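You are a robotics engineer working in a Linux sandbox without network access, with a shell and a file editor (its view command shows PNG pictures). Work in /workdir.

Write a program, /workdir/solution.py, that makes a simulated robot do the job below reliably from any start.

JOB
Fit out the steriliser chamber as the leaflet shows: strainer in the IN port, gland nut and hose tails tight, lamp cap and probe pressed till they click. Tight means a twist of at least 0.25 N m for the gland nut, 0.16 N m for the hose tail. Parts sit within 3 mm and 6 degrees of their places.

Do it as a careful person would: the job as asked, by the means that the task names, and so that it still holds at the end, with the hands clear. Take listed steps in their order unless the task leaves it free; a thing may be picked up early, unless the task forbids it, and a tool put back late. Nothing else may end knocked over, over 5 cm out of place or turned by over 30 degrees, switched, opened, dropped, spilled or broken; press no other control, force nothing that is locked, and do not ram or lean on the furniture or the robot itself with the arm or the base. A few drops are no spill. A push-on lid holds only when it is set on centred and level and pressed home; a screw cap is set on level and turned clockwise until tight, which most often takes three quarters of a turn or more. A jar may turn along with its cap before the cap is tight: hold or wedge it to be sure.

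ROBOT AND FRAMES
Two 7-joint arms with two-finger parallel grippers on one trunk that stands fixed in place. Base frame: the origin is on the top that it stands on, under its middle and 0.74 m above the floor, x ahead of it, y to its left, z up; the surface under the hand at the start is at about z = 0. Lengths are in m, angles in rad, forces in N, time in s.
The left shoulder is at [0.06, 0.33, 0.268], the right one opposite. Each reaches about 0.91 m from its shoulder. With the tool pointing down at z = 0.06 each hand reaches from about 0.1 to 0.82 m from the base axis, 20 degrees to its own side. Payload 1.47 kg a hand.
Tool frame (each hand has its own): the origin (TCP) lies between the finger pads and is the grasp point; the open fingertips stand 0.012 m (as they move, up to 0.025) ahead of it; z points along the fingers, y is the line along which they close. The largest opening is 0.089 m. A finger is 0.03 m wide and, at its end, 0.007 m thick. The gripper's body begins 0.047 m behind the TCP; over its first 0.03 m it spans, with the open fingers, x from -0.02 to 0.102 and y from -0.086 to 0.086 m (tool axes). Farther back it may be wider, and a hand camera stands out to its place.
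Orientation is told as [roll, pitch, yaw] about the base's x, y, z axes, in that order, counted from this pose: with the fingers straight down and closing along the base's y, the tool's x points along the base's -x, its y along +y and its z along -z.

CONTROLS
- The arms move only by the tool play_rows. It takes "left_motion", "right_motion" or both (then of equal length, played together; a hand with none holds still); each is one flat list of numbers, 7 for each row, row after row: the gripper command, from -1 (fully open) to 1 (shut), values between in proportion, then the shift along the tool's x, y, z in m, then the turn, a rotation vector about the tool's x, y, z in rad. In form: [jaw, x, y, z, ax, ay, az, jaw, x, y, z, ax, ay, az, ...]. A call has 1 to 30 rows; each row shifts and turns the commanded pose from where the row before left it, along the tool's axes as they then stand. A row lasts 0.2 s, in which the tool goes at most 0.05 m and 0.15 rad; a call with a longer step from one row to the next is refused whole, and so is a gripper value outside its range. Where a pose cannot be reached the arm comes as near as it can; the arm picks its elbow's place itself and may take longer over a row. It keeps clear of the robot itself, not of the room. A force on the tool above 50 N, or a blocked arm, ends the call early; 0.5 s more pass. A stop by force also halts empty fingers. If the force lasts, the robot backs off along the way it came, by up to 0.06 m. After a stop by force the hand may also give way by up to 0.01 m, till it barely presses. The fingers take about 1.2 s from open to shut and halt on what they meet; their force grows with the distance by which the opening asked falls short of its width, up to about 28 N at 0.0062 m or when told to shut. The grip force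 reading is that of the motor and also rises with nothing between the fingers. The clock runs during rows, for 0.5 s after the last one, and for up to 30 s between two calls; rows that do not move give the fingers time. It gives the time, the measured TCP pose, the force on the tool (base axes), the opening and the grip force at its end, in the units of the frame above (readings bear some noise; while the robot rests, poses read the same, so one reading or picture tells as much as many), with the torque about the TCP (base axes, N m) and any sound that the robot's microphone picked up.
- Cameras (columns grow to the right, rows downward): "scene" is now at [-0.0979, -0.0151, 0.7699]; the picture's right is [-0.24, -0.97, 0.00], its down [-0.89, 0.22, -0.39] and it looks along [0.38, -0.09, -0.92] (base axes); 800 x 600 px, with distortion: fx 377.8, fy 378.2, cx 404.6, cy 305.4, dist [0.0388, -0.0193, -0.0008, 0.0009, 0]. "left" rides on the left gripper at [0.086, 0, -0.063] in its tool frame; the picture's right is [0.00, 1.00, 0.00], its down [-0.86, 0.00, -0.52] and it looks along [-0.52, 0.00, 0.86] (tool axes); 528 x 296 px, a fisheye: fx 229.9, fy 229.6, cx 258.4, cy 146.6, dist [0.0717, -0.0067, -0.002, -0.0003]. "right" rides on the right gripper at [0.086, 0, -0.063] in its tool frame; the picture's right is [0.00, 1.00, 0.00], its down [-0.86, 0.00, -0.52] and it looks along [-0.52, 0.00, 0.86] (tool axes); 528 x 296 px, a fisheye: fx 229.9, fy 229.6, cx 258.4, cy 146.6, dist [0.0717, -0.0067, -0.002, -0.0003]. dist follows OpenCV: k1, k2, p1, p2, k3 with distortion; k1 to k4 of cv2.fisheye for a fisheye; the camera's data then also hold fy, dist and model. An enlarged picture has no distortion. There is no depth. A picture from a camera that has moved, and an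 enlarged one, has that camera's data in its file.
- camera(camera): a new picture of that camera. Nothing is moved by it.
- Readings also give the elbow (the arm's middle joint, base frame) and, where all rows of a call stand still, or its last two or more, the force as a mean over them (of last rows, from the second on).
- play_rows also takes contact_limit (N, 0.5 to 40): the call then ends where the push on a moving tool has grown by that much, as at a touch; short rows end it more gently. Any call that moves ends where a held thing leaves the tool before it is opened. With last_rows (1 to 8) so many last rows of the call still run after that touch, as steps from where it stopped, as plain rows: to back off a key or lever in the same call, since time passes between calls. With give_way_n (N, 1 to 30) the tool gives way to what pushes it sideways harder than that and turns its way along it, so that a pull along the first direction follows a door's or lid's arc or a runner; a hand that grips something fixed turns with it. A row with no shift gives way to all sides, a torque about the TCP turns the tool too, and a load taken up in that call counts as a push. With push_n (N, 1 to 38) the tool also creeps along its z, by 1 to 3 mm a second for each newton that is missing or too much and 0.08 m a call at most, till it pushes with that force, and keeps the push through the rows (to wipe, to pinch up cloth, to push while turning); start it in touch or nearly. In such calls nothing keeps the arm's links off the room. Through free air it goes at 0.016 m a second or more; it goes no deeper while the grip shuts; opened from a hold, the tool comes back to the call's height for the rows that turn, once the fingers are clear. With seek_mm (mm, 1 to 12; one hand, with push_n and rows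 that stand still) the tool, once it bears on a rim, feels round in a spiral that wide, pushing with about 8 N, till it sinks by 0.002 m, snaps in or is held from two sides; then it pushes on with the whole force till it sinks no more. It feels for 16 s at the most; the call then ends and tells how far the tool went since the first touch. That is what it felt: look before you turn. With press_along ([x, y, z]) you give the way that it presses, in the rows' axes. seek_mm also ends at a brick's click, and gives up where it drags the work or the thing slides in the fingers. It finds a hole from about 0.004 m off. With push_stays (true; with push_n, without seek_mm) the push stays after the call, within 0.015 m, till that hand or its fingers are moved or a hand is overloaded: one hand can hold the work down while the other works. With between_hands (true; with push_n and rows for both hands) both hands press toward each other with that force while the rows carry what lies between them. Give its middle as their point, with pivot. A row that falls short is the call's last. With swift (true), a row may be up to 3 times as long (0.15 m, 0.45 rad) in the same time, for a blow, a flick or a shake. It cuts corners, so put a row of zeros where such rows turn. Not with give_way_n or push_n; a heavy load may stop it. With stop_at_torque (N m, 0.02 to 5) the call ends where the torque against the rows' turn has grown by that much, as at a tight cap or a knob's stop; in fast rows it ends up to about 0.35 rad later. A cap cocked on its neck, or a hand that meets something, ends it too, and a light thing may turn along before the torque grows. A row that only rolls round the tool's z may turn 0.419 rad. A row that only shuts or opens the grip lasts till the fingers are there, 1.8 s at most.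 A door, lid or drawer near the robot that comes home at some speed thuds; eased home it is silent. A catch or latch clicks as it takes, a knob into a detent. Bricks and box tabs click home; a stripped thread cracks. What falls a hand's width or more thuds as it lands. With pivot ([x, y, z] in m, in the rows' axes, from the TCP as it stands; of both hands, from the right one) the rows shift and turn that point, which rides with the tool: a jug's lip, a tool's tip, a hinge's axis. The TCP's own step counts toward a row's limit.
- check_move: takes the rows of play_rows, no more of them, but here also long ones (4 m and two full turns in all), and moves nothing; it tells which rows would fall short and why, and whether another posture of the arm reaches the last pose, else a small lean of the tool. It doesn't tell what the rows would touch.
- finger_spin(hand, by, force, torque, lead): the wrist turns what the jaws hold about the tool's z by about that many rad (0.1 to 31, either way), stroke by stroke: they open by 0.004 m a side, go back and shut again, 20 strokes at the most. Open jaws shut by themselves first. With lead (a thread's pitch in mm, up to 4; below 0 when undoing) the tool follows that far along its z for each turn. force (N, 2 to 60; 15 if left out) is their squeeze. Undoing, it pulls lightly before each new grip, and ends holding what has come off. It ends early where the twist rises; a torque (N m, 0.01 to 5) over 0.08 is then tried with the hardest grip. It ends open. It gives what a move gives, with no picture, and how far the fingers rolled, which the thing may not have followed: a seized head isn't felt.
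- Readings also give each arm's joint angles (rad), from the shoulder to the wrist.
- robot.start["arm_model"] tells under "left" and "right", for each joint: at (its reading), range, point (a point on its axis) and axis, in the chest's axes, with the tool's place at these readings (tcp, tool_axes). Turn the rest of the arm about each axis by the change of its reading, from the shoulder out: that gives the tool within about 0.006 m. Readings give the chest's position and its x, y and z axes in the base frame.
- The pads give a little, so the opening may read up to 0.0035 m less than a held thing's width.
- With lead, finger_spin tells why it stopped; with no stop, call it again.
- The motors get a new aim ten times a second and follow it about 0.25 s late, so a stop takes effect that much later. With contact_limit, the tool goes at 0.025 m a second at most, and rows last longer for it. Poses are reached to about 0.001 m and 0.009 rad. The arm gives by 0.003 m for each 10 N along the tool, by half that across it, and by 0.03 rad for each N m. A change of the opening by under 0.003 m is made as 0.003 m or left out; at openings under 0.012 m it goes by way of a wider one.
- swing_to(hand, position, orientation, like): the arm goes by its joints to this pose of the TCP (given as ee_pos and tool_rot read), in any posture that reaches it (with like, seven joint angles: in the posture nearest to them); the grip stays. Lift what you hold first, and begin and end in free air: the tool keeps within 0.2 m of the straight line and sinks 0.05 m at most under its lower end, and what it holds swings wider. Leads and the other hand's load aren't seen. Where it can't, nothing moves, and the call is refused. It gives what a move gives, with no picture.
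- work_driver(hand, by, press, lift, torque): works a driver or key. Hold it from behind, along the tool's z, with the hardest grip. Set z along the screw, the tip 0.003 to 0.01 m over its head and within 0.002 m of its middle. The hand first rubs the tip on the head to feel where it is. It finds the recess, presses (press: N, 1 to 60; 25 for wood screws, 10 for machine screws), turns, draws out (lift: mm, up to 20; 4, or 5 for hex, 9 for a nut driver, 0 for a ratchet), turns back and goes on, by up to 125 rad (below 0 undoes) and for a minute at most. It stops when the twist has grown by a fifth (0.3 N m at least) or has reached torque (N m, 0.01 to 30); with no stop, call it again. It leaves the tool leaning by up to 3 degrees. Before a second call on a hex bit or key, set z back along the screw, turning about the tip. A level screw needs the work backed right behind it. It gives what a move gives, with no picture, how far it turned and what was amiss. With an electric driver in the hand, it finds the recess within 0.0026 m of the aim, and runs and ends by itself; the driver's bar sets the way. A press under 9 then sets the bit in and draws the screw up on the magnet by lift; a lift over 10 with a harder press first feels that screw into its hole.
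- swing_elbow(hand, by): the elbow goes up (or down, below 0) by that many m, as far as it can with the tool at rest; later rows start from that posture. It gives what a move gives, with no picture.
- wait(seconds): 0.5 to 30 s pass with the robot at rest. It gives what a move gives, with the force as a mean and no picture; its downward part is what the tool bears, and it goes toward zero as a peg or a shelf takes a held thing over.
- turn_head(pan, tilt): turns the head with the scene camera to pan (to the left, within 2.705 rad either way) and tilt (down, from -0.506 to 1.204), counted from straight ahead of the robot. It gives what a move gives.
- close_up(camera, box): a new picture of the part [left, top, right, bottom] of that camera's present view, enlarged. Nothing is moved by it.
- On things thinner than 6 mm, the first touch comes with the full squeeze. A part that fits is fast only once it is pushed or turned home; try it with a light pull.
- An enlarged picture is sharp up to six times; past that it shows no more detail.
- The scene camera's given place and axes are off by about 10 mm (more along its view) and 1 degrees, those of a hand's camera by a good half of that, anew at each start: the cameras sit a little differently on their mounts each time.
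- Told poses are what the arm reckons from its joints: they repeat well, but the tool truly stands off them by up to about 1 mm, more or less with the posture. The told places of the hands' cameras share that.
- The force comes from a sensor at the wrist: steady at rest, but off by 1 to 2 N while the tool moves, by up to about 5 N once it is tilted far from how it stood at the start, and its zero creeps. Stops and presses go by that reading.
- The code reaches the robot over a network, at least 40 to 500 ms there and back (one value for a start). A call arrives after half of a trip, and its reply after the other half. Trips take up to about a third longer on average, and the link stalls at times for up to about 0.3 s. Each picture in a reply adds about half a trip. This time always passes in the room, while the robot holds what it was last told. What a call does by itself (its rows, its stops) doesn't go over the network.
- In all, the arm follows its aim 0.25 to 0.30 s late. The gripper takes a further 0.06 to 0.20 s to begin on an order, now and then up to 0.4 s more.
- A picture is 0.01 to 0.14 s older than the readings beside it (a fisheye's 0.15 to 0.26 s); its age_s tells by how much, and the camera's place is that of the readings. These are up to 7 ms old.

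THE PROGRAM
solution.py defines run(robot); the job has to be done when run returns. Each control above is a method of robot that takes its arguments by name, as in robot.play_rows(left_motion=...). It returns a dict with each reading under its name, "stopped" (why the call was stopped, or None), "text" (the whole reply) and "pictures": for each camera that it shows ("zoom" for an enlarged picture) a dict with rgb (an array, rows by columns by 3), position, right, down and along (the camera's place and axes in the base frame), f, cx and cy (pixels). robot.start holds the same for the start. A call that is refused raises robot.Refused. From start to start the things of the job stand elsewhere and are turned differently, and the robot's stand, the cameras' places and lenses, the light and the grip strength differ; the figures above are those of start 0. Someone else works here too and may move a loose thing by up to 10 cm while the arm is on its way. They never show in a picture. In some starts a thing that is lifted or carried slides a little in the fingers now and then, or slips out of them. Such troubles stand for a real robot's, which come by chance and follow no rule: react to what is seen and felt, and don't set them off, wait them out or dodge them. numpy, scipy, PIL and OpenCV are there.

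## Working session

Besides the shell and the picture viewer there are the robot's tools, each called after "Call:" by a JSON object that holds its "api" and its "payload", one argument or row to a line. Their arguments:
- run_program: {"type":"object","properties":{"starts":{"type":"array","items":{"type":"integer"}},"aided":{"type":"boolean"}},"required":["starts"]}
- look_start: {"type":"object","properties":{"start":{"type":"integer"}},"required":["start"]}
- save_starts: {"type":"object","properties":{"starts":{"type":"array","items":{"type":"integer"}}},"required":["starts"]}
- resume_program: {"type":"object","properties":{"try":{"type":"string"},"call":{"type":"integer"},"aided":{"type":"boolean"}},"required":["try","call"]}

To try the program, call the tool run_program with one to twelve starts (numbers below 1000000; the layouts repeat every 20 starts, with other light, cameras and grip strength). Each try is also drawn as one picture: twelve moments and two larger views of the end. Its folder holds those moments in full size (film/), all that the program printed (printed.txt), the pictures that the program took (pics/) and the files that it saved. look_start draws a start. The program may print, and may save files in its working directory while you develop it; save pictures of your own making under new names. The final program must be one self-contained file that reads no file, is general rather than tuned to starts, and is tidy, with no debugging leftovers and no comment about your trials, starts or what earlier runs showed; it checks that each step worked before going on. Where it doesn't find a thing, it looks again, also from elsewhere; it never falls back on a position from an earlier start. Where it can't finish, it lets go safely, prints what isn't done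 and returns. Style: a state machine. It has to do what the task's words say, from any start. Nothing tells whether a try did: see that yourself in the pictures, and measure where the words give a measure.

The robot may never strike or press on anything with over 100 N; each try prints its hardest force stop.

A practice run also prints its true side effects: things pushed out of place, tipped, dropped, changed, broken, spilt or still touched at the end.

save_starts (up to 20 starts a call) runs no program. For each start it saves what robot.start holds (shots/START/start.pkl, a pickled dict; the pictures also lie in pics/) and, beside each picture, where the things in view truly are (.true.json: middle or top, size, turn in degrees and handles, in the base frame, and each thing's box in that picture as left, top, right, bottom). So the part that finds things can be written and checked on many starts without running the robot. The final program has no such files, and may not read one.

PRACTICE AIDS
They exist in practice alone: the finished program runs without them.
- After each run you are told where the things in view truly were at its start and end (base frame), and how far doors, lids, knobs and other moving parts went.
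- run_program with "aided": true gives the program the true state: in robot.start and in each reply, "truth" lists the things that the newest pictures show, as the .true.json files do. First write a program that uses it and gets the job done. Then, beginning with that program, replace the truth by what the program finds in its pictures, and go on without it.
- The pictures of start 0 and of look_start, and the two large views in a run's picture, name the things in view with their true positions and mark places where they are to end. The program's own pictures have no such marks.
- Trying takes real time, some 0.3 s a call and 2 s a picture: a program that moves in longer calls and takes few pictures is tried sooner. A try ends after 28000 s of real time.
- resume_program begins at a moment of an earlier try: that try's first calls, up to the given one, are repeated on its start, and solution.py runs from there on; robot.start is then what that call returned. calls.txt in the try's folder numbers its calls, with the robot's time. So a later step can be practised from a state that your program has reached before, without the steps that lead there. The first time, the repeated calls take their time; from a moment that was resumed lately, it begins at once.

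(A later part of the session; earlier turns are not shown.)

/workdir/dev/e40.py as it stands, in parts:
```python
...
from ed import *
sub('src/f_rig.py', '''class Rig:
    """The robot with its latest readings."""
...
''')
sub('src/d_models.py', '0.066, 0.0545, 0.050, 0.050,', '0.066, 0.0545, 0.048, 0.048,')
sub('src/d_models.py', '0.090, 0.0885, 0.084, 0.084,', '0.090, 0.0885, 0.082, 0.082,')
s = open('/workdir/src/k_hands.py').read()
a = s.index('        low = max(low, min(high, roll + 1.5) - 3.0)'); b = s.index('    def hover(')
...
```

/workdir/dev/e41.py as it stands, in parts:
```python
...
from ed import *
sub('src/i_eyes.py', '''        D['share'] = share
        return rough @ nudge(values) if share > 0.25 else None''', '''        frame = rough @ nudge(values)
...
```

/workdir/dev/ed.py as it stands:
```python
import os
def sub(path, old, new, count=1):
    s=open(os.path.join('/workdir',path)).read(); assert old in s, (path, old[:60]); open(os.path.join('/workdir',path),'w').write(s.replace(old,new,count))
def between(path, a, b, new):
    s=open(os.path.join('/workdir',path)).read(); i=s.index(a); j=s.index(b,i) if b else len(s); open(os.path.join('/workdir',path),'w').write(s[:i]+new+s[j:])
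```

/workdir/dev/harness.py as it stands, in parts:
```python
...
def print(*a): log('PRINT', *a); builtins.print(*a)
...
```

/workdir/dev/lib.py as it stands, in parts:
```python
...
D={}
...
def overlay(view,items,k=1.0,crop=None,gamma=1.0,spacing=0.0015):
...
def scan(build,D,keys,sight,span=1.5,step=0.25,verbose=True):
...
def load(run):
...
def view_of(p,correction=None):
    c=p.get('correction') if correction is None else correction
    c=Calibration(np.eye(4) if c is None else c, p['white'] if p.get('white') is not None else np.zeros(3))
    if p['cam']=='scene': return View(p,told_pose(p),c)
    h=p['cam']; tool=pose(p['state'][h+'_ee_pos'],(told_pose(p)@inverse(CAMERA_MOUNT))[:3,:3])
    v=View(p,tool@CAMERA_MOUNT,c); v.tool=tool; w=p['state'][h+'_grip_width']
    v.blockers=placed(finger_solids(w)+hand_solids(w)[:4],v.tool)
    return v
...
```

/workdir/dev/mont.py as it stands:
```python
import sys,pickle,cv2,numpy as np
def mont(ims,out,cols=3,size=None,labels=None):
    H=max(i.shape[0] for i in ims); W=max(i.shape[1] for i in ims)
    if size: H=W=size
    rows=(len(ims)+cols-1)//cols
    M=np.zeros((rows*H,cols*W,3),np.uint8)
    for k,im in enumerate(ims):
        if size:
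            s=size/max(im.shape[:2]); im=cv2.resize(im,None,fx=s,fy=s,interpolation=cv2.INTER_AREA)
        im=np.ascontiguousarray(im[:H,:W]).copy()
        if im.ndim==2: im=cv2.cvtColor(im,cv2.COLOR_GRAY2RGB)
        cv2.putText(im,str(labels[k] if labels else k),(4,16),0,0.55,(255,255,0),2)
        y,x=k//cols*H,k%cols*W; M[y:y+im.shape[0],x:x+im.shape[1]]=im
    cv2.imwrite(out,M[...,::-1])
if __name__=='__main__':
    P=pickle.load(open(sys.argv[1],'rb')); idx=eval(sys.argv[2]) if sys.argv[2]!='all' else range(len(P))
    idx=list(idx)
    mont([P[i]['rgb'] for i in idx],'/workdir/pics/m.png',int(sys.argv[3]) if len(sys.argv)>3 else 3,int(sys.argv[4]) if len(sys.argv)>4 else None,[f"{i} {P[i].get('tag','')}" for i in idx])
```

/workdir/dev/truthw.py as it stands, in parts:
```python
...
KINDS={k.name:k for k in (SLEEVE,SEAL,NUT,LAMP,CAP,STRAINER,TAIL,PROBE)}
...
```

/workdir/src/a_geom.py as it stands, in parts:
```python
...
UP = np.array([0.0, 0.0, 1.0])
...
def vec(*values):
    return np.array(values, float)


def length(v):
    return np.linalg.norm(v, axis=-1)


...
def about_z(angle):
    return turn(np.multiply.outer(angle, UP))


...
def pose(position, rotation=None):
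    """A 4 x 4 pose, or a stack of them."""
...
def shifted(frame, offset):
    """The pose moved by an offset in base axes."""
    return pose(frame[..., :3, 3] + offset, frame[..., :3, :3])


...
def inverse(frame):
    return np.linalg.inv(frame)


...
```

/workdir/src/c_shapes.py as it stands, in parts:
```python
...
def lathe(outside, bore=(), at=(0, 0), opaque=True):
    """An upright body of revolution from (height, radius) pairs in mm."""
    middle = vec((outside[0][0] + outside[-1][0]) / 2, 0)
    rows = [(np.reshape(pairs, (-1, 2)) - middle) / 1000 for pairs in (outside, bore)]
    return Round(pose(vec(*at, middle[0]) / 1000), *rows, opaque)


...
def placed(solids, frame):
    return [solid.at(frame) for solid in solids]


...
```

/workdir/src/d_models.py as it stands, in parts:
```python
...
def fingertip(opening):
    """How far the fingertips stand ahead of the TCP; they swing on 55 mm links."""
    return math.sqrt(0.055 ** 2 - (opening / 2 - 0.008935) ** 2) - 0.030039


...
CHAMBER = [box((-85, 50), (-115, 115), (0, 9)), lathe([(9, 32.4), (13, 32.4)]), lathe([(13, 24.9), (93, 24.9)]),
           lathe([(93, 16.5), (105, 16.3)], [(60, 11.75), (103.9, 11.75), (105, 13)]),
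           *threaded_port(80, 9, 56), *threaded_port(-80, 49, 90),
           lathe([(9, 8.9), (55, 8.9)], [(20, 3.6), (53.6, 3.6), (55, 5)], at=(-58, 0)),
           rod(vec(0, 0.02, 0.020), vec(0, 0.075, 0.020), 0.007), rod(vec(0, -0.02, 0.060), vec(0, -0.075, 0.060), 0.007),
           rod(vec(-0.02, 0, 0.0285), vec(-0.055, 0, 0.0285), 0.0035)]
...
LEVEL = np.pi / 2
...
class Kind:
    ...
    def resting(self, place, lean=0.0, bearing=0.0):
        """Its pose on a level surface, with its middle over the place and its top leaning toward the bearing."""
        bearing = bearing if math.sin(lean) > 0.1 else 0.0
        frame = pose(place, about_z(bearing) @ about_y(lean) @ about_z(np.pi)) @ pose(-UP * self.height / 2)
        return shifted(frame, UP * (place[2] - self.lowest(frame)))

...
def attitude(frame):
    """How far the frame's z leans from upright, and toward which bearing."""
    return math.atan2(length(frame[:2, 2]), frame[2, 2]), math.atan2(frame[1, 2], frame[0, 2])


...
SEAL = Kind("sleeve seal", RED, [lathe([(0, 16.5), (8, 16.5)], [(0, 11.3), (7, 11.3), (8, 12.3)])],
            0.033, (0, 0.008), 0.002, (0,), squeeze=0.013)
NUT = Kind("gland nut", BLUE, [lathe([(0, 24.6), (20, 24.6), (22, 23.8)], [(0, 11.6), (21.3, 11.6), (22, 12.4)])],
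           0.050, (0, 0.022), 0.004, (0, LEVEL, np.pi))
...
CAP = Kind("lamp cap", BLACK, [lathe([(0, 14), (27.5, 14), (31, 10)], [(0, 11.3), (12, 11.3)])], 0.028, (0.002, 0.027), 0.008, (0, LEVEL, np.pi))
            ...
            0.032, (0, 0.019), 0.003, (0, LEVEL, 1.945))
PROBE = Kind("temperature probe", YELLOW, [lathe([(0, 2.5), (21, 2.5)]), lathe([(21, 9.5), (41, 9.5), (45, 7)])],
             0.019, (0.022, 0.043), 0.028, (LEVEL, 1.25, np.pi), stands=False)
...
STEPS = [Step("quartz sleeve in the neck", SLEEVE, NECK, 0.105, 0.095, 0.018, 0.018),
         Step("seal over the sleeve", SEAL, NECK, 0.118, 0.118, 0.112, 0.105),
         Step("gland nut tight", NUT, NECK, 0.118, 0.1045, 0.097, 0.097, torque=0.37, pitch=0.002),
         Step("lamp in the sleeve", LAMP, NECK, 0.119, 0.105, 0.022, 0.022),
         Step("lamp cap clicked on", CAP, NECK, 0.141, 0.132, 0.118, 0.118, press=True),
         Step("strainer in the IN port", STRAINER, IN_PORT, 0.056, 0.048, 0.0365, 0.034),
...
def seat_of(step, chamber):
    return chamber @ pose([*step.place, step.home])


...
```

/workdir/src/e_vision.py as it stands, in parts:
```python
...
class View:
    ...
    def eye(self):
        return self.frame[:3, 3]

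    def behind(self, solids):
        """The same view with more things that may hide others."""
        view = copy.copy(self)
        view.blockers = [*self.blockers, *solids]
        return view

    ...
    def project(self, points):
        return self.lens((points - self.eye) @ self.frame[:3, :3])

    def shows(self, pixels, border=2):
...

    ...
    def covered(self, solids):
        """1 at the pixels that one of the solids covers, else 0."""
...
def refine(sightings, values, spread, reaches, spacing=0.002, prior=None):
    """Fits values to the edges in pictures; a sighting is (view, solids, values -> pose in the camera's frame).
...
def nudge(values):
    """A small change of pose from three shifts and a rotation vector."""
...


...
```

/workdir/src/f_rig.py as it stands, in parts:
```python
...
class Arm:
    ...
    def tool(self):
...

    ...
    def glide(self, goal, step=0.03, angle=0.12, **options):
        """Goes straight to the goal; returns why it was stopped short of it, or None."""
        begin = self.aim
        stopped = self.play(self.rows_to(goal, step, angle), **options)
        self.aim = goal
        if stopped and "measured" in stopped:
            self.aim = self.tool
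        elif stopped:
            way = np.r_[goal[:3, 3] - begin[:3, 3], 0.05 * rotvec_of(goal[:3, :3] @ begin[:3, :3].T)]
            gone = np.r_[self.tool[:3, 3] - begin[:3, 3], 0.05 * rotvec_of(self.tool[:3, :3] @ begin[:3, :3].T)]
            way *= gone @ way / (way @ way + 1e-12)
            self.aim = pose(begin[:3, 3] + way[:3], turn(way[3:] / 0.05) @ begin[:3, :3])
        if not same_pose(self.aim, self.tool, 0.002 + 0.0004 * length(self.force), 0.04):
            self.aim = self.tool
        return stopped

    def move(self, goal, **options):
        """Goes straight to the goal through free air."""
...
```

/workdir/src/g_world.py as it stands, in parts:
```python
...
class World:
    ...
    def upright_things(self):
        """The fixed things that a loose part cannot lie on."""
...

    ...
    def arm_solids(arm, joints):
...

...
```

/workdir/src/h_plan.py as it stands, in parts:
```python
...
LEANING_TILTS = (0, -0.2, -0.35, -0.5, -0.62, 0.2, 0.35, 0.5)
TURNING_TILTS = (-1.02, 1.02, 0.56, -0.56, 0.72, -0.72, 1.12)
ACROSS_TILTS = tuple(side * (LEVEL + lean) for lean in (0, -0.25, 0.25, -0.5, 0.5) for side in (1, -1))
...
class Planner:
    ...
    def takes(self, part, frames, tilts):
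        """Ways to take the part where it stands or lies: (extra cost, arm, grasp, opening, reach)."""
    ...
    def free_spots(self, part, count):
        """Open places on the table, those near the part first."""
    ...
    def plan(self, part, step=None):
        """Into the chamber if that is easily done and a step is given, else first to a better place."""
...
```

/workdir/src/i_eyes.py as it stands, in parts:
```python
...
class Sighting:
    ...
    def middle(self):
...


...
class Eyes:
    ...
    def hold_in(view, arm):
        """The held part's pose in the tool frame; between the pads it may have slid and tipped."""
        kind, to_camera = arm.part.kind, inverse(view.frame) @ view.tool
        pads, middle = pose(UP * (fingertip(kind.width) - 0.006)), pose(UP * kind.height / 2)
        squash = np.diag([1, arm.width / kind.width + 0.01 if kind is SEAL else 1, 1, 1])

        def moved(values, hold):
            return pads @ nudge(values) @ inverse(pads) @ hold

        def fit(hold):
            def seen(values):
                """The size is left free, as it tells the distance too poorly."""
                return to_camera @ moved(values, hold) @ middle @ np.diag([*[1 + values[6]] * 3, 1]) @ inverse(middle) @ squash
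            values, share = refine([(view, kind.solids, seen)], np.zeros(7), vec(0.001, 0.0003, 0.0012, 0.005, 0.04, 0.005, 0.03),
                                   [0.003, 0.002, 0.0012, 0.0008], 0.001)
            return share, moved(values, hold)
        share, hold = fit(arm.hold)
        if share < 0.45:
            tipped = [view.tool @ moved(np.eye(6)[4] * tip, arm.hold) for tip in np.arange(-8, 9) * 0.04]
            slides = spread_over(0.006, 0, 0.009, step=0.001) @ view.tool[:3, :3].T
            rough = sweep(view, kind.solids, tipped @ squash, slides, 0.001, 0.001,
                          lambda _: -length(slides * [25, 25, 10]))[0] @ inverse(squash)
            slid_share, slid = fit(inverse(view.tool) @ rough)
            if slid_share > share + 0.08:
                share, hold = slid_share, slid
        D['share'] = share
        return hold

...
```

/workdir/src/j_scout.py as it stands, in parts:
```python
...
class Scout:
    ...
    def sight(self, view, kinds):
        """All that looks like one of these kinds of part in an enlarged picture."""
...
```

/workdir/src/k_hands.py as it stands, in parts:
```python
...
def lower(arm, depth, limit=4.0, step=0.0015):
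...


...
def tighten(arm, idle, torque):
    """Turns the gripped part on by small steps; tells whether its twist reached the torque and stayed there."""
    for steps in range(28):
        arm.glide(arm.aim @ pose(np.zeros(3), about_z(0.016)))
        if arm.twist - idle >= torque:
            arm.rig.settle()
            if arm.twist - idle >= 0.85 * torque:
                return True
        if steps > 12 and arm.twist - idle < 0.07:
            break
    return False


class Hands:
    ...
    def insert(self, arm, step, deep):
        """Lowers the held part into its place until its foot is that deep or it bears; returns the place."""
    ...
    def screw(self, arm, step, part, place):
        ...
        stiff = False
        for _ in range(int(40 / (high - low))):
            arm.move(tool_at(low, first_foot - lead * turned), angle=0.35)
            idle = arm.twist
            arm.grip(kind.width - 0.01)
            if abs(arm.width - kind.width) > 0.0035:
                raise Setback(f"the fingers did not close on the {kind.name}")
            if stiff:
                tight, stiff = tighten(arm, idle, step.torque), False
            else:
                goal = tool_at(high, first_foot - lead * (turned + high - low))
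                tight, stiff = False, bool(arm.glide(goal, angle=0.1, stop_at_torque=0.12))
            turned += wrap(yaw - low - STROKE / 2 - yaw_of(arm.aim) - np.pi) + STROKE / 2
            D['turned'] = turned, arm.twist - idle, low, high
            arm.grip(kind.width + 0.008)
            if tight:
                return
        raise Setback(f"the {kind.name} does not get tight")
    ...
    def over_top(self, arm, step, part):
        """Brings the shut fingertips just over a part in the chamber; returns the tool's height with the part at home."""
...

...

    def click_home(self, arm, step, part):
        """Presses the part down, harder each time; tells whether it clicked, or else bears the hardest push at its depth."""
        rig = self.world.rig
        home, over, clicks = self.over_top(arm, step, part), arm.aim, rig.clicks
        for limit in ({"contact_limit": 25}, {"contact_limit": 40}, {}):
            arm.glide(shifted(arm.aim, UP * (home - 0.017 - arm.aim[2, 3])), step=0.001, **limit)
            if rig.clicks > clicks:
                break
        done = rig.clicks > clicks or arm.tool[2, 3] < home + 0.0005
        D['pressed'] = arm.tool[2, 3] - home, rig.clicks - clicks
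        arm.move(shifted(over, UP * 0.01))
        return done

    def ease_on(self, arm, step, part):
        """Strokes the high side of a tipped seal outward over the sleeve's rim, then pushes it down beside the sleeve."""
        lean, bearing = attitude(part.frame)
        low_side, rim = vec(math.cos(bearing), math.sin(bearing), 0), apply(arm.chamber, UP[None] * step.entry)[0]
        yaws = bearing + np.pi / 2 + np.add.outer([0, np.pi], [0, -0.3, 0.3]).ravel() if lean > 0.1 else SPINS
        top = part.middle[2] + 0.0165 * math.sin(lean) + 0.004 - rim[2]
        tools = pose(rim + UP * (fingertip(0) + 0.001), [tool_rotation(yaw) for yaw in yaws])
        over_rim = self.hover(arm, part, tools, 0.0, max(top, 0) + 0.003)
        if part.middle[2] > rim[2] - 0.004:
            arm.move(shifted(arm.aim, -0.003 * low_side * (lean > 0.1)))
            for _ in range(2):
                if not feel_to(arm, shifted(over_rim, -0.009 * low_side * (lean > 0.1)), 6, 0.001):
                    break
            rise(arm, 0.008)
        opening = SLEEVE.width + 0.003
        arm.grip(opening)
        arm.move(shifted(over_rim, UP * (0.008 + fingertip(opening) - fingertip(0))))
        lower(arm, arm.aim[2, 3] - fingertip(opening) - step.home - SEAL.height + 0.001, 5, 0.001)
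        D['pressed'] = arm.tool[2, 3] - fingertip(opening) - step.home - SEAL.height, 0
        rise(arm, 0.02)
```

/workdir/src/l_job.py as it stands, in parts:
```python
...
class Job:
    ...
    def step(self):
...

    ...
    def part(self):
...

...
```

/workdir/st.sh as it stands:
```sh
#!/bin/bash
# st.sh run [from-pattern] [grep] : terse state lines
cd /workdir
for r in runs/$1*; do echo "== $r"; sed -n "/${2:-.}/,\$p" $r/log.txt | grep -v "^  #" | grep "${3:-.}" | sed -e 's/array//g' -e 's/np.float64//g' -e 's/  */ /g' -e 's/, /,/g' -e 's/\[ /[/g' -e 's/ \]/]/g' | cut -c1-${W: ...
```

View /workdir/dev/m.png

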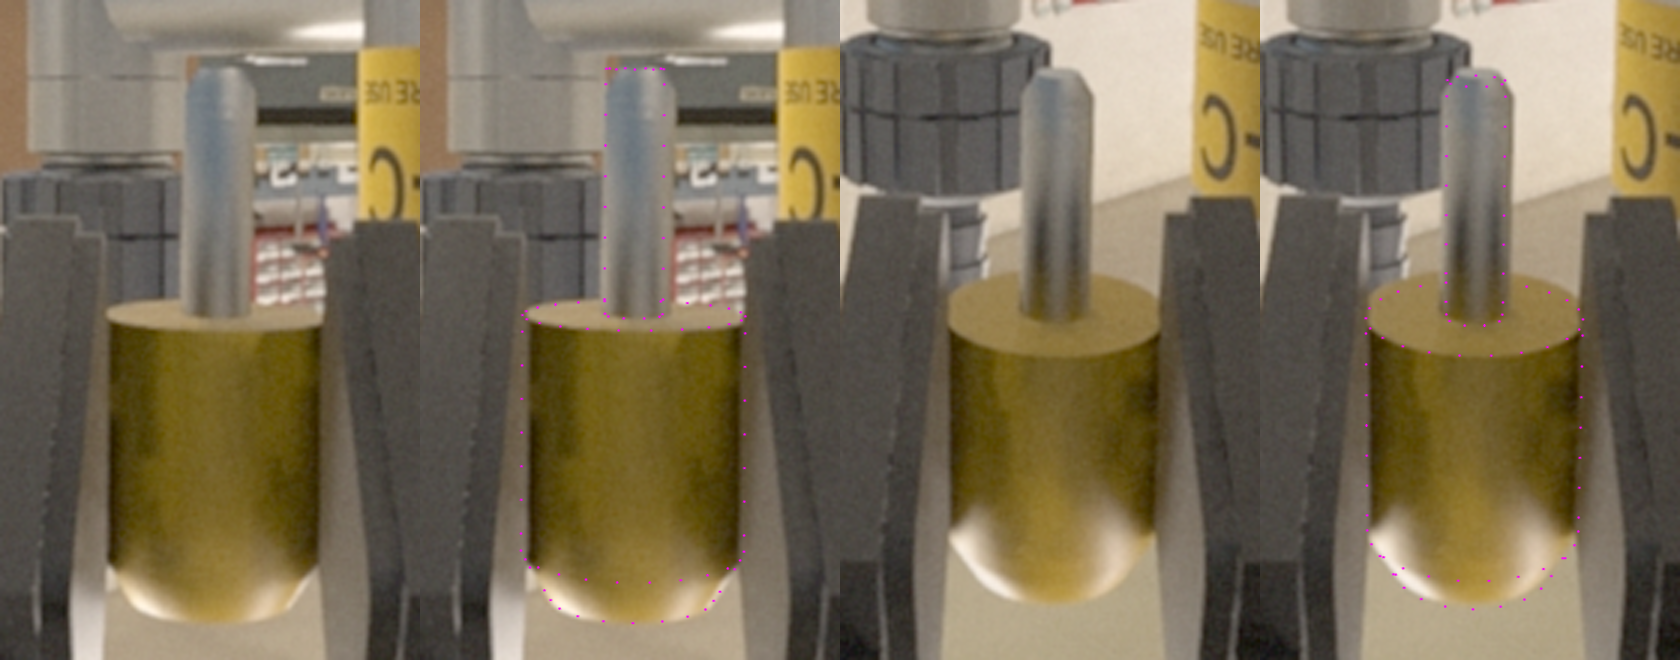

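```bash
cd /workdir/dev; cat > s11.py <<'EOF'
from lib import *
P=pickle.load(open('MI_030_start0.pkl','rb'))
M=[p for p in P if 'measure' in p['tag'] and p['held']=='temperature probe']
I=[p for p in P if 'inspect' in p['tag'] and p['tag'].startswith('probe')]
def build(D): return [lathe([(0,D['t']),(D['c'],D['r']),(21,D['r'])]), lathe([(D['a'],D['R']),(D['b'],D['R']),(D['h'],D['T'])])]
Dm=dict(t=1.8,c=1.6,r=3.0,a=21,R=9.5,b=41,h=45,T=7)
for it in range(3):
    S=[]
    for p in [M[0],M[3]]+I:
        v=view_of(p)
        if p['held']: f=v.tool@p['hold']
        else:
            t=[t for t in p['truth'] if t['name']==PROBE.name][0]; f=pose(vec(*t['centre'])-UP*0.0225); v=v.behind(placed(CHAMBER,p['chamber']))
        val,sh=refine([(v,build(Dm),lambda x:inverse(v.frame)@f@nudge(x))],np.zeros(6),vec(.001,.001,.001,.02,.02,.001),[.002,.0012,.0008],0.001)
        S.append((v,f@nudge(val))); print(round(sh,2),end=' ')
    scan(build,Dm,['r','t','c','R','b','h','T','a'],S,verbose=False); print(Dm)
EOF
python3 s11.py
```

```text
0.36 0.38 0.42 0.63 0.59 0.6 0.67 0.72 {'t': 1.07, 'c': 0.98, 'r': 2.92, 'a': 20.96, 'R': 9.41, 'b': 41.21, 'h': 44.99, 'T': 6.99}
0.38 0.4 0.4 0.62 0.6 0.61 0.7 0.72 {'t': 1.16, 'c': -0.29, 'r': 2.9, 'a': 20.93, 'R': 9.37, 'b': 41.24, 'h': 45.0, 'T': 6.97}
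0.39 0.39 0.4 0.62 0.6 0.61 0.71 0.72 {'t': -0.34, 'c': -0.4, 'r': 2.89, 'a': 20.91, 'R': 9.35, 'b': 41.24, 'h': 45.0, 'T': 6.96}
```

```bash
cd /workdir; python3 - <<'EOF'
import sys; sys.path.insert(0, '/workdir/dev')
from ed import *
sub('src/d_models.py', "[lathe([(0, 2.5), (21, 2.5)]), lathe([(21, 9.5), (41, 9.5), (45, 7)])]", "[lathe([(0, 1.7), (2, 2.95), (21, 2.95)]), lathe([(21, 9.4), (41.2, 9.4), (45, 7)])]")
sub('src/i_eyes.py', "            if slid_share > share + 0.08:", "            D['both'] = share, slid_share, hold, slid\n            if slid_share > share + 0.08:")
EOF
cd dev; cat > s12.py <<'EOF'
from lib import *
from types import SimpleNamespace as NS
rng=np.random.default_rng(0)
for r in sys.argv[1:]:
  seen=set()
  for p in pickle.load(open(f'MI_{r}.pkl','rb')):
    if 'measure' not in p['tag'] or (p['held'] in seen and 'probe' not in p['held']): continue
    seen.add(p['held']); v=view_of(p); k=KINDS[p['held']]
    if k in (SEAL,NUT): continue
    built=CHAMBER+[s for st,q in zip(STEPS,p['parts']) if q[2] for s in placed(st.kind.solids,seat_of(st,np.eye(4)))]
    t=min([t for t in p['truth'] if t['name']==k.name],key=lambda t:length(vec(*t['centre'])-v.tool[:3,3]))
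    out=[]
    pads=pose(UP*(fingertip(k.width)-0.006))
    for name,h0 in (('ok',p['hold']),('up4',inverse(v.tool)@shifted(v.tool@p['hold'],UP*0.004)),('tip',pads@nudge(np.eye(6)[4]*0.17)@inverse(pads)@p['hold'])):
        arm=NS(part=NS(kind=k),hold=h0,width=p['state'][p['cam']+'_grip_width']); D['both']=None
        h=Eyes.hold_in(v.behind(placed(built,p['chamber'])),arm)
        e=lambda h:f"{length(k.middle(v.tool@h)-t['centre'])*1e3:.1f}mm/{math.degrees(attitude(v.tool@h)[0]):.0f}"
        b=D['both']
        out.append(f"{name} "+(f"{b[0]:.2f} {e(b[2])} > {b[1]:.2f} {e(b[3])}" if b else f"{D['share']:.2f} {e(h)}"))
    print(r[-1],k.name[-6:],t['tilt'],' | '.join(out))
EOF
python3 s12.py 028_start0 028_start1 028_start2 028_start3 030_start0
```

```text
0 sleeve 1 ok 0.25 1.3mm/0 > 0.26 1.4mm/0 | up4 0.21 4.7mm/2 > 0.26 1.0mm/0 | tip 0.19 5.2mm/9 > 0.25 2.4mm/0
0 e lamp 0 ok 0.56 1.1mm/0 | up4 0.56 4.2mm/1 | tip 0.31 6.3mm/6 > 0.46 2.4mm/4
0 mp cap 0 ok 0.60 0.9mm/1 | up4 0.60 2.6mm/1 | tip 0.44 0.7mm/9 > 0.60 0.9mm/1
0 rainer 0 ok 0.50 0.8mm/0 | up4 0.50 2.9mm/0 | tip 0.30 2.0mm/9 > 0.50 0.7mm/1
0 e tail 0 ok 0.38 2.0mm/0 > 0.37 2.5mm/1 | up4 0.17 3.5mm/1 > 0.38 3.1mm/0 | tip 0.20 4.1mm/9 > 0.38 1.9mm/1
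1 sleeve 0 ok 0.33 0.9mm/0 > 0.33 0.9mm/0 | up4 0.24 3.2mm/1 > 0.33 1.3mm/0 | tip 0.11 7.0mm/10 > 0.33 1.3mm/0
1 e lamp 0 ok 0.56 0.8mm/0 | up4 0.53 4.5mm/1 | tip 0.32 4.5mm/5 > 0.51 2.3mm/4
1 mp cap 0 ok 0.66 0.6mm/1 | up4 0.65 2.7mm/1 | tip 0.50 0.4mm/9
1 rainer 1 ok 0.55 1.4mm/0 | up4 0.33 3.7mm/1 > 0.53 2.4mm/1 | tip 0.39 3.4mm/9 > 0.53 1.8mm/1
1 e tail 0 ok 0.41 0.8mm/0 > 0.40 1.0mm/1 | up4 0.36 2.3mm/1 > 0.40 1.6mm/2 | tip 0.18 1.8mm/9 > 0.41 0.6mm/1
2 sleeve 1 ok 0.38 0.9mm/0 > 0.38 0.9mm/0 | up4 0.28 3.7mm/1 > 0.38 0.9mm/0 | tip 0.19 7.1mm/10 > 0.38 0.9mm/0
2 e lamp 1 ok 0.36 2.2mm/1 > 0.41 2.1mm/4 | up4 0.34 5.8mm/0 > 0.40 6.8mm/9 | tip 0.22 9.4mm/8 > 0.41 5.2mm/8
2 mp cap 0 ok 0.56 0.6mm/0 | up4 0.56 2.1mm/1 | tip 0.44 0.6mm/9 > 0.56 0.6mm/0
2 rainer 0 ok 0.46 0.9mm/0 | up4 0.19 3.9mm/0 > 0.44 1.2mm/1 | tip 0.32 2.4mm/9 > 0.44 0.8mm/1
2 e tail 0 ok 0.32 0.4mm/0 > 0.31 0.7mm/1 | up4 0.23 2.3mm/1 > 0.32 0.6mm/1 | tip 0.16 2.1mm/9 > 0.31 0.7mm/1
3 sleeve 1 ok 0.32 1.4mm/1 > 0.40 1.4mm/1 | up4 0.24 4.7mm/1 > 0.40 1.4mm/1 | tip 0.22 5.7mm/10 > 0.38 2.1mm/1
3 e lamp 0 ok 0.60 1.3mm/0 | up4 0.57 4.7mm/1 | tip 0.30 6.0mm/6 > 0.60 2.6mm/3
3 mp cap 1 ok 0.64 0.1mm/1 | up4 0.63 2.0mm/1 | tip 0.43 0.4mm/9 > 0.65 0.5mm/2
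3 rainer 0 ok 0.60 0.4mm/0 | up4 0.36 3.6mm/1 > 0.60 0.8mm/0 | tip 0.62 1.1mm/7
3 e tail 0 ok 0.39 0.3mm/0 > 0.37 0.4mm/0 | up4 0.21 2.4mm/1 > 0.37 1.1mm/0 | tip 0.24 2.0mm/8 > 0.38 0.3mm/0
0 e tail 0 ok 0.38 0.3mm/0 > 0.39 0.8mm/0 | up4 0.35 2.3mm/0 > 0.38 1.4mm/0 | tip 0.21 1.5mm/8 > 0.38 0.7mm/0
0  probe 1 ok 0.38 0.9mm/1 > 0.46 2.5mm/7 | up4 0.22 3.4mm/0 > 0.46 2.8mm/9 | tip 0.30 1.7mm/10 > 0.46 1.5mm/8
0  probe 7 ok 0.43 2.3mm/1 > 0.43 1.3mm/9 | up4 0.19 4.7mm/0 > 0.43 2.7mm/1 | tip 0.43 1.2mm/9 > 0.43 1.2mm/9
0  probe 23 ok 0.18 4.6mm/0 > 0.37 2.7mm/19 | up4 0.28 5.8mm/1 > 0.36 3.5mm/19 | tip 0.27 4.4mm/10 > 0.41 2.4mm/22
0  probe 3 ok 0.40 2.3mm/0 > 0.45 1.9mm/4 | up4 0.22 5.6mm/0 > 0.46 1.7mm/3 | tip 0.42 1.5mm/9 > 0.46 1.9mm/3
```

```bash
cd /workdir; cat > dev/e42.py <<'EOF'
import sys; sys.path.insert(0, '/workdir/dev')
from ed import *
sub('src/i_eyes.py', "            D['both'] = share, slid_share, hold, slid\n            if slid_share > share + 0.08:", "            if slid_share > 1.3 * share:")
between('src/k_hands.py', '    def click_home(', '    def ease_on(', '''    def click_home(self, arm, step, part):
        """Presses the part down, harder and harder; tells whether it clicked, or else bears the hardest push at its depth.

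        The arm bends aside under the load, which would jam the part, so the aim follows any push from the side."""
        rig = self.world.rig
        home, over, idle, clicks = self.over_top(arm, step, part), arm.aim, arm.force, rig.clicks
        lower(arm, arm.aim[2, 3] - home, 5, 0.001)
        for _ in range(26):
            load = arm.force - idle
            if rig.clicks > clicks or load[2] > 45.5 or arm.tool[2, 3] < home - 0.003:
                break
            if arm.glide(shifted(arm.aim, vec(*0.0002 * load[:2], -np.clip(0.0003 * (48 - load[2]), 0.001, 0.0025)))):
                break
        done = rig.clicks > clicks or abs(arm.tool[2, 3] - home) < 0.0005
        D['pressed'] = arm.tool[2, 3] - home, rig.clicks - clicks
        arm.move(shifted(over, UP * 0.01), step=0.012)
        return done

''')
sub('src/f_rig.py', '0.002 + 0.0004 * length(self.force)', '0.002 + 0.0008 * length(self.force)')
sub('src/k_hands.py', '''    for steps in range(28):
        arm.glide(arm.aim @ pose(np.zeros(3), about_z(0.016)))''', '''    for steps in range(16):
        arm.glide(arm.aim @ pose(np.zeros(3), about_z(0.03)))''')
sub('src/k_hands.py', "if steps > 12 and", "if steps > 6 and")
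sub('src/k_hands.py', '''                tight, stiff = tighten(arm, idle, step.torque), False
''', '''                tight = tighten(arm, idle, step.torque)
                stiff = arm.twist - idle > 0.12
''')
EOF
python3 dev/e42.py; cat dev/t6.py; ./st.sh 028_start2 "STATE choose cap" | head -24; grep -h "PLAN" runs/028_start[0-3]/log.txt | cut -c1-120 | head -70
```

```text
from lib import *
CH=pickle.load(open('CH.pkl','rb'))
class FakeRobot: pass
for st in eval(sys.argv[1]):
    s=pickle.load(open(f'../shots/{st}/start.pkl','rb'))
    r=FakeRobot(); r.start=s; rig=Rig(r); w=World(rig); fill(w,layout(st)); w.chamber=pose([*CH[st],0]); pl=Planner(w); out=[]; t0=time.time()
    for a in rig.arms:
        a.aim,q=w.parking(a); rig.readings[a.hand+'_joint angles']=q
    early=[p for p in w.parts if p.frame is not None and np.hypot(*(p.middle-w.chamber[:3,3])[:2])<0.17 and p.kind not in(SLEEVE,LAMP) and pl.hemmed_in(p)]
    for step,part in [(None,p) for p in early]+list(zip(STEPS,w.parts)):
        txt=('' if step else 'EARLY ')+part.kind.name.split()[-1][:4]+':'
        for k in range(4):
            p=pl.plan(part,step)
            if not p: txt+='FAIL'; break
            txt+=f"{p.arm.hand[0]}{math.atan2(p.grasp[2,0],-p.grasp[2,2]):.1f}/{p.cost:.1f} "
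            part.frame=part.kind.settled(p.put.tool@inverse(p.grasp)); part.moves+=1
            if p.target.fits: part.frame=seat_of(step,w.chamber); break
            if not step: break
        out.append(txt)
    print(st,'|'.join(out),round(time.time()-t0),flush=True)
== runs/028_start2
STATE choose cap call 340 time 508.0 real 1687
PLAN lamp cap NONE
PRINT CHOOSE: there is no way to take the lamp cap
STATE recover cap call 340 time 508.0 real 1692
STATE find_parts cap call 342 time 517.2 real 1709
BOXES (([269.7,172.6]),67) [([532.5,-530.5])] leaflet [470.8 31.4] chamber [269.8 -70.2]
ASSIGN cap:0.80@168,-144 strainer:0.86@172,113 tail:0.62@294,-333 tail:0.40@29,-94 probe:0.52@119,120
ASSIGN cap:0.80@168,-144 strainer:0.86@172,113 tail:0.62@294,-333 tail:0.42@29,-93 probe:0.52@119,120
STATE choose cap call 362 time 562.8 real 1833
PLAN lamp cap left tilt 0.2 cost 2.5 fits False take [167.5 -143.6 33.3] put [439.9 -300.3 33.3]
STATE take cap call 362 time 562.8 real 1837
LOCATE lamp cap True 0.56 [168. -143.4 15.5] err [-0. -0.4 -0.5] (0,[0.0,0.031]) [0. 0.]
STATE set_down cap call 374 time 593.2 real 1902
STATE choose cap call 379 time 603.4 real 1934
PLAN lamp cap right tilt 0.0 cost 1.1 fits True take [440.5 -299.9 32.7] put [269.8 -70.2 150.7]
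STATE take cap call 379 time 603.4 real 1935
LOCATE lamp cap True 0.59 [440.6 -299.4 15.5] err [0.6 -0.4 -0.5] (0,[0.0,0.031]) [0. 0.]
STATE insert cap call 390 time 627.3 real 1990
MEASURE lamp cap 0.57 mouth-nom [-0. 0.2 -0.1] foot-mouth [-0.2 -0.2 14.] axis [0.017 -0.013] est-true (([-0.1,-0.4,-0.5]),0)
MEASURE lamp cap 0.59 mouth-nom [-0.1 0.2 0.1] foot-mouth [0.1 0.5 13.9] axis [0.001 -0.006] est-true (([-0.1,0.4,-0.6]),1)
INSERTED lamp cap clicked on [0.2 0.1 119.8]
STATE check cap call 401 time 642.0 real 2047
INSPECT lamp cap 0.65 (([-0.2,0.2,0.7]),([0.,-71.])) true ([0.27,-0.07,0.136],(2.5),0)
PLAN quartz sleeve left tilt -0.2 cost 1.7 fits True take [315.9 235.  121. ] put [320.6 -69.9 133. ]
PLAN sleeve seal left tilt 0.0 cost 1.1 fits True take [164.8  12.5  26.4] put [320.5 -70.2 138.4]
PLAN gland nut right tilt -0.5 cost 1.2 fits False take [ 185.6 -460.3   29.1] put [ 262.7 -482.7   29.1]
PLAN gland nut right tilt 0.0 cost 1.8 fits True take [ 260.6 -480.9   26.6] put [320.5 -70.2 123.6]
PLAN purple lamp left tilt 0.0 cost 1.1 fits True take [322.8 179.9 135.9] put [320.5 -70.2 151.9]
PLAN lamp cap right tilt 0.0 cost 2.0 fits True take [ 290.3 -334.8   32.7] put [320.5 -70.2 150.7]
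PLAN inlet strainer right tilt -0.5 cost 1.3 fits False take [97.8 19.4 46.7] put [164.7  21.3  46.7]
PLAN inlet strainer right tilt 0.0 cost 1.8 fits True take [160.5  20.6  45.9] put [320.6   9.8  82.4]
PLAN hose tail right tilt -0.56 cost 2.5 fits False take [ 332.3 -221.5   28.9] put [ 343.3 -387.5   30.8]
PLAN hose tail right tilt 1.02 cost 2.4 fits False take [ 283.1 -292.    31.8] put [ 380.  -344.2   27.8]
PLAN hose tail right tilt 0.0 cost 1.7 fits True take [ 380.6 -359.6   27.5] put [320.6   9.8  77.5]
PLAN hose tail right tilt -1.57 cost 4.2 fits False take [ 88.7 -76.3  34.4] put [ 250.7 -510.8   34.4]
PLAN quartz sleeve left tilt 0.0 cost 1.6 fits True take [376.4 307.6 120.4] put [370.1 -19.6 132.4]
PLAN sleeve seal left tilt 0.0 cost 1.1 fits True take [198.5 -51.6  26.4] put [370.1 -19.6 138.4]
PLAN gland nut right tilt 0.0 cost 1.1 fits True take [ 381.1 -274.8   26.6] put [370.1 -19.6 123.6]
PLAN purple lamp left tilt 0.0 cost 1.0 fits True take [358.3 254.  135.9] put [370.1 -19.6 151.9]
PLAN lamp cap right tilt 0.0 cost 1.2 fits True take [ 441.7 -189.2   32.7] put [370.1 -19.6 150.7]
PLAN inlet strainer right tilt 0.0 cost 1.9 fits True take [217.1 128.4  45.9] put [370.4  60.4  82.4]
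PLAN hose tail right tilt 1.02 cost 1.8 fits False take [ 264.3 -496.6   31.8] put [ 312.1 -553.7   27.8]
PLAN hose tail right tilt 0.0 cost 1.6 fits True take [ 319.8 -540.    27.5] put [370.4  60.4  77.5]
PLAN lamp cap NONE
PLAN quartz sleeve right tilt 0.0 cost 1.8 fits True take [298.  241.5 120.4] put [269.8 -70.2 132.4]
PLAN sleeve seal left tilt 0.0 cost 2.6 fits True take [ 91.4 -51.4  26.4] put [269.8 -70.2 138.4]
PLAN gland nut left tilt 0.0 cost 1.4 fits True take [ 261.8 -225.7   26.6] put [269.8 -70.2 123.6]
PLAN purple lamp left tilt -0.2 cost 1.3 fits True take [275.3 190.3 136.5] put [270.  -70.  152.5]
PLAN lamp cap NONE
PLAN lamp cap left tilt 0.2 cost 2.5 fits False take [ 167.5 -143.6   33.3] put [ 439.9 -300.3   33.3]
PLAN lamp cap right tilt 0.0 cost 1.1 fits True take [ 440.5 -299.9   32.7] put [269.8 -70.2 150.7]
PLAN inlet strainer right tilt 0.0 cost 2.0 fits True take [172.3 113.   45.9] put [269.7   9.8  82.4]
PLAN hose tail right tilt 1.02 cost 2.0 fits False take [ 298.1 -335.1   31.8] put [ 395.9 -355.3   27.8]
PLAN hose tail right tilt 0.0 cost 1.6 fits True take [ 400.5 -339.8   27.5] put [269.7   9.8  77.5]
PLAN quartz sleeve left tilt 0.0 cost 1.6 fits True take [415.5 253.4 120.4] put [370.  -70.  132.4]
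PLAN sleeve seal right tilt 0.0 cost 1.3 fits True take [468.1  26.3  26.4] put [370.  -70.  138.4]
PLAN gland nut left tilt 0.0 cost 1.4 fits True take [ 248.8 -166.1   26.6] put [370.  -70.  123.6]
PLAN purple lamp left tilt 0.0 cost 1.0 fits True take [390.7 202.5 135.9] put [370.  -70.  151.9]
PLAN lamp cap right tilt 0.0 cost 1.6 fits True take [ 319.5 -424.    32.7] put [370.  -70.  150.7]
PLAN inlet strainer right tilt 0.0 cost 2.1 fits True take [470.4 -56.7  45.9] put [369.7  10.   82.4]
PLAN hose tail right tilt 1.02 cost 2.3 fits False take [ 308.6 -253.7   31.8] put [ 444.1 -444.7   27.8]
PLAN hose tail right tilt 0.0 cost 1.8 fits True take [ 440.2 -459.7   27.5] put [369.7  10.   77.5]
```

```bash
cd /workdir/dev; cat >> lib.py <<'EOF'
def job_at(path):
    class U(pickle.Unpickler):
        def persistent_load(s, i): return None if i == 'robot' else KINDS[i[1:]] if i[0] == 'k' else globals()[i[1:]]
        def find_class(s, m, n): return globals()[n] if m.startswith('<run') else super().find_class(m, n)
    return U(open('/workdir/runs/' + path, 'rb')).load()
def mm(v): return np.round(np.asarray(v) * 1e3, 1)
EOF
cat > s13.py <<'EOF'
from lib import *
for cp in ('cp_340_choose','cp_362_choose'):
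    job=job_at(f'028_start2/{cp}.pkl'); pl=job.planner; part=job.part
    print([(p.kind.name[-5:],p.frame is not None and mm(p.middle).tolist(),p.frame is not None and np.degrees(attitude(p.frame)).round().tolist()) for p in job.world.parts if not p.fitted])
    print([(round(w,1),a.hand,round(math.atan2(g[2,0],-g[2,2]),2),o,round(t.cost,1)) for w,a,g,o,t in pl.takes(part,part.frame[None],LEANING_TILTS+TURNING_TILTS+ACROSS_TILTS)])
    print(mm(pl.free_spots(part,3)), pl.plan(part,job.step) is not None)
EOF
python3 s13.py; grep -n "ASSIGN\|LOCATE" ../runs/028_start2/log.txt | head -12 | cut -c1-200
```

```text
[('p cap', [141.6, -359.6, 14.0], [90.0, -160.0]), ('ainer', [172.3, 113.1, 16.0], [0.0, 0.0]), (' tail', [293.6, -333.3, 16.0], [90.0, -22.0]), (' tail', [29.3, -93.2, 16.0], [90.0, -32.0]), ('probe', [119.1, 120.4, 9.5], [90.0, 98.0])]
48:ASSIGN sleeve:0.68@298,242 seal:0.96@91,-51 nut:0.84@262,-226 lamp:0.80@275,190 cap:0.82@142,-360 strainer:0.85@172,113 tail:0.63@294,-333 tail:0.41@29,-94 probe:0.52@119,120
52:ASSIGN sleeve:0.68@298,242 seal:0.96@91,-51 nut:0.84@262,-226 lamp:0.80@275,190 cap:0.82@142,-360 strainer:0.85@172,113 tail:0.63@294,-333 tail:0.41@30,-93 probe:0.52@119,120
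60:LOCATE quartz sleeve True 0.53 [298.7 241.1  56. ] err [-0.3  0.1  0. ] (0, [0.006, 0.106]) [0. 0.]
90:LOCATE sleeve seal True 0.74 [ 91.3 -50.8   4. ] err [-0.7  0.2  0. ] (0, [0.0, 0.008]) [0. 0.]
92:LOCATE hose tail True 0.43 [ 29.3 -93.2  16. ] err [-0.7 -0.2 -0. ] (90, [0.0, 0.032]) [ 90. -32.]
138:LOCATE gland nut True 0.7 [ 261.5 -225.4   11. ] err [ 0.5 -0.4  0. ] (0, [0.0, 0.022]) [0. 0.]
353:LOCATE purple lamp True 0.77 [277.7 188.9  65.5] err [ 0.7 -1.1  0.5] (0, [0.006, 0.125]) [0. 0.]
397:ASSIGN cap:0.80@168,-144 strainer:0.86@172,113 tail:0.62@294,-333 tail:0.40@29,-94 probe:0.52@119,120
401:ASSIGN cap:0.80@168,-144 strainer:0.86@172,113 tail:0.62@294,-333 tail:0.42@29,-93 probe:0.52@119,120
412:LOCATE lamp cap True 0.56 [ 168.  -143.4   15.5] err [-0.  -0.4 -0.5] (0, [0.0, 0.031]) [0. 0.]
432:LOCATE lamp cap True 0.59 [ 440.6 -299.4   15.5] err [ 0.6 -0.4 -0.5] (0, [0.0, 0.031]) [0. 0.]
460:LOCATE inlet strainer True 0.61 [173.2 112.8  16. ] err [ 0.2 -0.2  0. ] (0, [0.0, 0.032]) [0. 0.]SRC:1132: RuntimeWarning: divide by zero encountered in scalar divide
SRC:1136: RuntimeWarning: Mean of empty slice.
numpy/_core/_methods.py:144: RuntimeWarning: invalid value encountered in scalar divide
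  ret = ret.dtype.type(ret / rcount)
SRC:1143: RuntimeWarning: invalid value encountered in matmul
numpy/linalg/_linalg.py:2431: RuntimeWarning: invalid value encountered in det
  r = _umath_linalg.det(a, signature=signature)
Traceback (most recent call last):
  File "/workdir/dev/s13.py", line 5, in <module>
    print([(round(w,1),a.hand,round(math.atan2(g[2,0],-g[2,2]),2),o,round(t.cost,1)) for w,a,g,o,t in pl.takes(part,part.frame[None],LEANING_TILTS+TURNING_TILTS+ACROSS_TILTS)])
                                                                                                      ~~~~~~~~^^^^^^^^^^^^^^^^^^^^^^^^^^^^^^^^^^^^^^^^^^^^^^^^^^^^^^^^^^^^^^^^
  File "SRC", line 1231, in takes
  File "SRC", line 1197, in best
  File "SRC", line 128, in solve
  File "SRC", line 120, in natural
  File "SRC", line 44, in rotvec_of
    with open(f'/workdir/runs/{run}/pics.pkl','rb') as f:
           ^^^^^^^^^^^^^^^^^^^^^^^^^^^^
  File "scipy/spatial/transform/_rotation.pyx", line 1159, in scipy.spatial.transform._rotation.Rotation.from_matrix
numpy.linalg.LinAlgError: SVD did not converge
```

```bash
cd /workdir/dev; python3 - <<'EOF'
from lib import *
P=[]
with open('/workdir/runs/028_start2/pics.pkl','rb') as f:
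    for i in range(62):
        p=pickle.load(f); P.append(p)
last=None
for i,p in enumerate(P):
    t=[t for t in p['truth'] or [] if t['name']=='lamp cap']
    if t and (t[0]['centre'],t[0]['tilt'])!=last: last=(t[0]['centre'],t[0]['tilt']); print(i,p['n'],p['tag'],last)
ims=[]
for p in P[4:20]:
    p['rgb']=cv2.imdecode(p.pop('jpg'),1); v=view_of(p)
    u=v.project(vec(0.142,-0.36,0.014))
    if v.shows(u,30) and p['rgb'].shape[0]>=500 and 'overview' in p['tag']:
        print(p['cam'],p['tag'],u); ims.append(overlay(v,[(CAP.solids,CAP.resting(vec(.1416,-.3596,0),LEVEL,math.radians(-160)))],2,[u[0]-90,u[1]-90,u[0]+90,u[1]+90],0.6,0.004))
h=max(i.shape[0] for i in ims)
cv2.imwrite('/workdir/dev/m.png',np.hstack([np.pad(i,((0,h-i.shape[0]),(0,0),(0,0))) for i in ims[:4]])[...,::-1])
EOF
```

```text
0 5 sleeve:look_round>look_round ([0.168, -0.143, 0.016], 0)
54 386 cap:approach>locate ([0.44, -0.299, 0.016], 0)
55 394 cap:line_up>measure ([0.27, -0.07, 0.171], 0)
56 397 cap:line_up>measure ([0.27, -0.07, 0.171], 1)
57 404 cap:inspect_round>inspect ([0.27, -0.07, 0.136], 0)
scene sleeve:find_parts>find_parts>overview [595.3372 379.0062]
scene sleeve:find_parts>find_parts>overview [133.1761 249.4628]
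scene sleeve:find_parts>find_parts>overview [629.0452 262.4907]
```

View /workdir/dev/m.png

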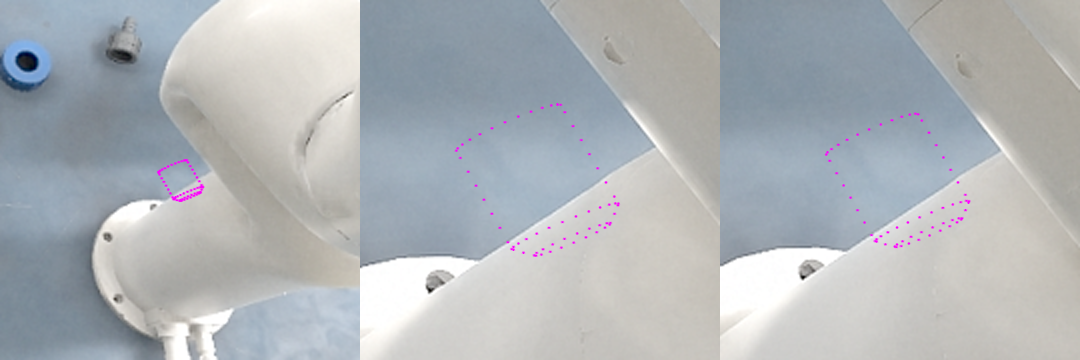

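```bash
cd /workdir/dev; cat > s14.py <<'EOF'
from lib import *
P=[]
with open('/workdir/runs/028_start2/pics.pkl','rb') as f:
    for i in range(24): P.append(pickle.load(f))
job=job_at('028_start2/cp_340_choose.pkl')
for q in job.world.parts: q.fitted=False
ims=[]
for p in P[5:]:
    if 'overview' not in p['tag']: continue
    p['rgb']=cv2.imdecode(p.pop('jpg'),1); v=view_of(p).behind(job.world.upright_things())
    if p['cam']=='scene': v=v.behind([s for a in job.rig.arms for s in job.world.arm_solids(a,np.array(p['state'][a.hand+'_joint angles']))[:4]])
    if p.get('model'): continue
    for s in job.scout.sight(v,[CAP]):
        print(p['cam'],p['n'],round(s.score,2),mm(s.middle))
        u=v.project(s.middle)
        if s.score>0.4: ims.append(overlay(v,[(CAP.solids,s.frame)],2,[u[0]-90,u[1]-90,u[0]+90,u[1]+90],0.6,0.004))
h=max(i.shape[0] for i in ims)
cv2.imwrite('/workdir/dev/m.png',np.hstack([np.pad(i,((0,h-i.shape[0]),(0,0),(0,0))) for i in ims[:4]])[...,::-1])
EOF
python3 s14.py
```

```text
scene 36 0.78 [ 167.8 -143.7   15.5]
scene 37 0.78 [ 167.8 -143.6   15.5]
left 44 0.21 [376.2 225.9  14. ]
left 44 0.37 [156.3 323.6  14. ]
right 45 0.82 [ 141.6 -359.6   14. ]
right 45 0.23 [   5.3 -432.9   14. ]
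right 46 0.76 [ 142.2 -361.    14. ]
```

View /workdir/dev/m.png

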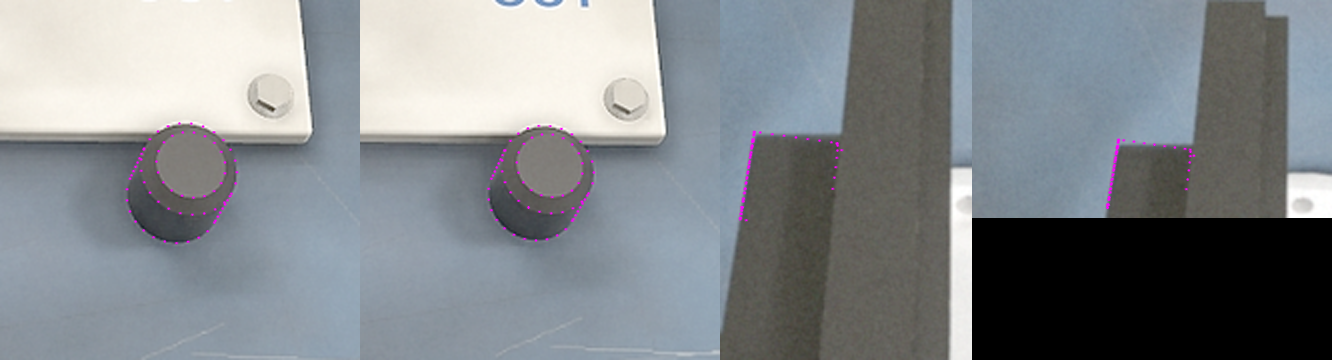

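```bash
cd /workdir/dev; cat > s15.py <<'EOF'
from lib import *
P=[]
with open('/workdir/runs/028_start2/pics.pkl','rb') as f:
    for i in range(24): P.append(pickle.load(f))
ims=[]
for p in P:
    if p['n'] not in (43,45,46): continue
    p['rgb']=cv2.imdecode(p.pop('jpg'),1); v=view_of(p)
    m=v.covered(v.blockers); im=(255*(v.rgb/255.)**0.6).astype(np.uint8)
    im[cv2.morphologyEx(m,cv2.MORPH_GRADIENT,np.ones((2,2)))>0]=(255,0,0); ims.append(im); print(p['state'][p['cam']+'_grip_width'],p['correction'][:3,3])
h=max(i.shape[0] for i in ims)
cv2.imwrite('/workdir/dev/m.png',np.hstack([np.pad(i,((0,h-i.shape[0]),(0,0),(0,0))) for i in ims[:4]])[...,::-1])
EOF
python3 s15.py
```

```text
0.0104 [-0.0009 -0.0006 -0.0005]
0.0104 [-0.0049  0.0019 -0.0054]
0.0104 [-0.0049  0.0019 -0.0054]
```

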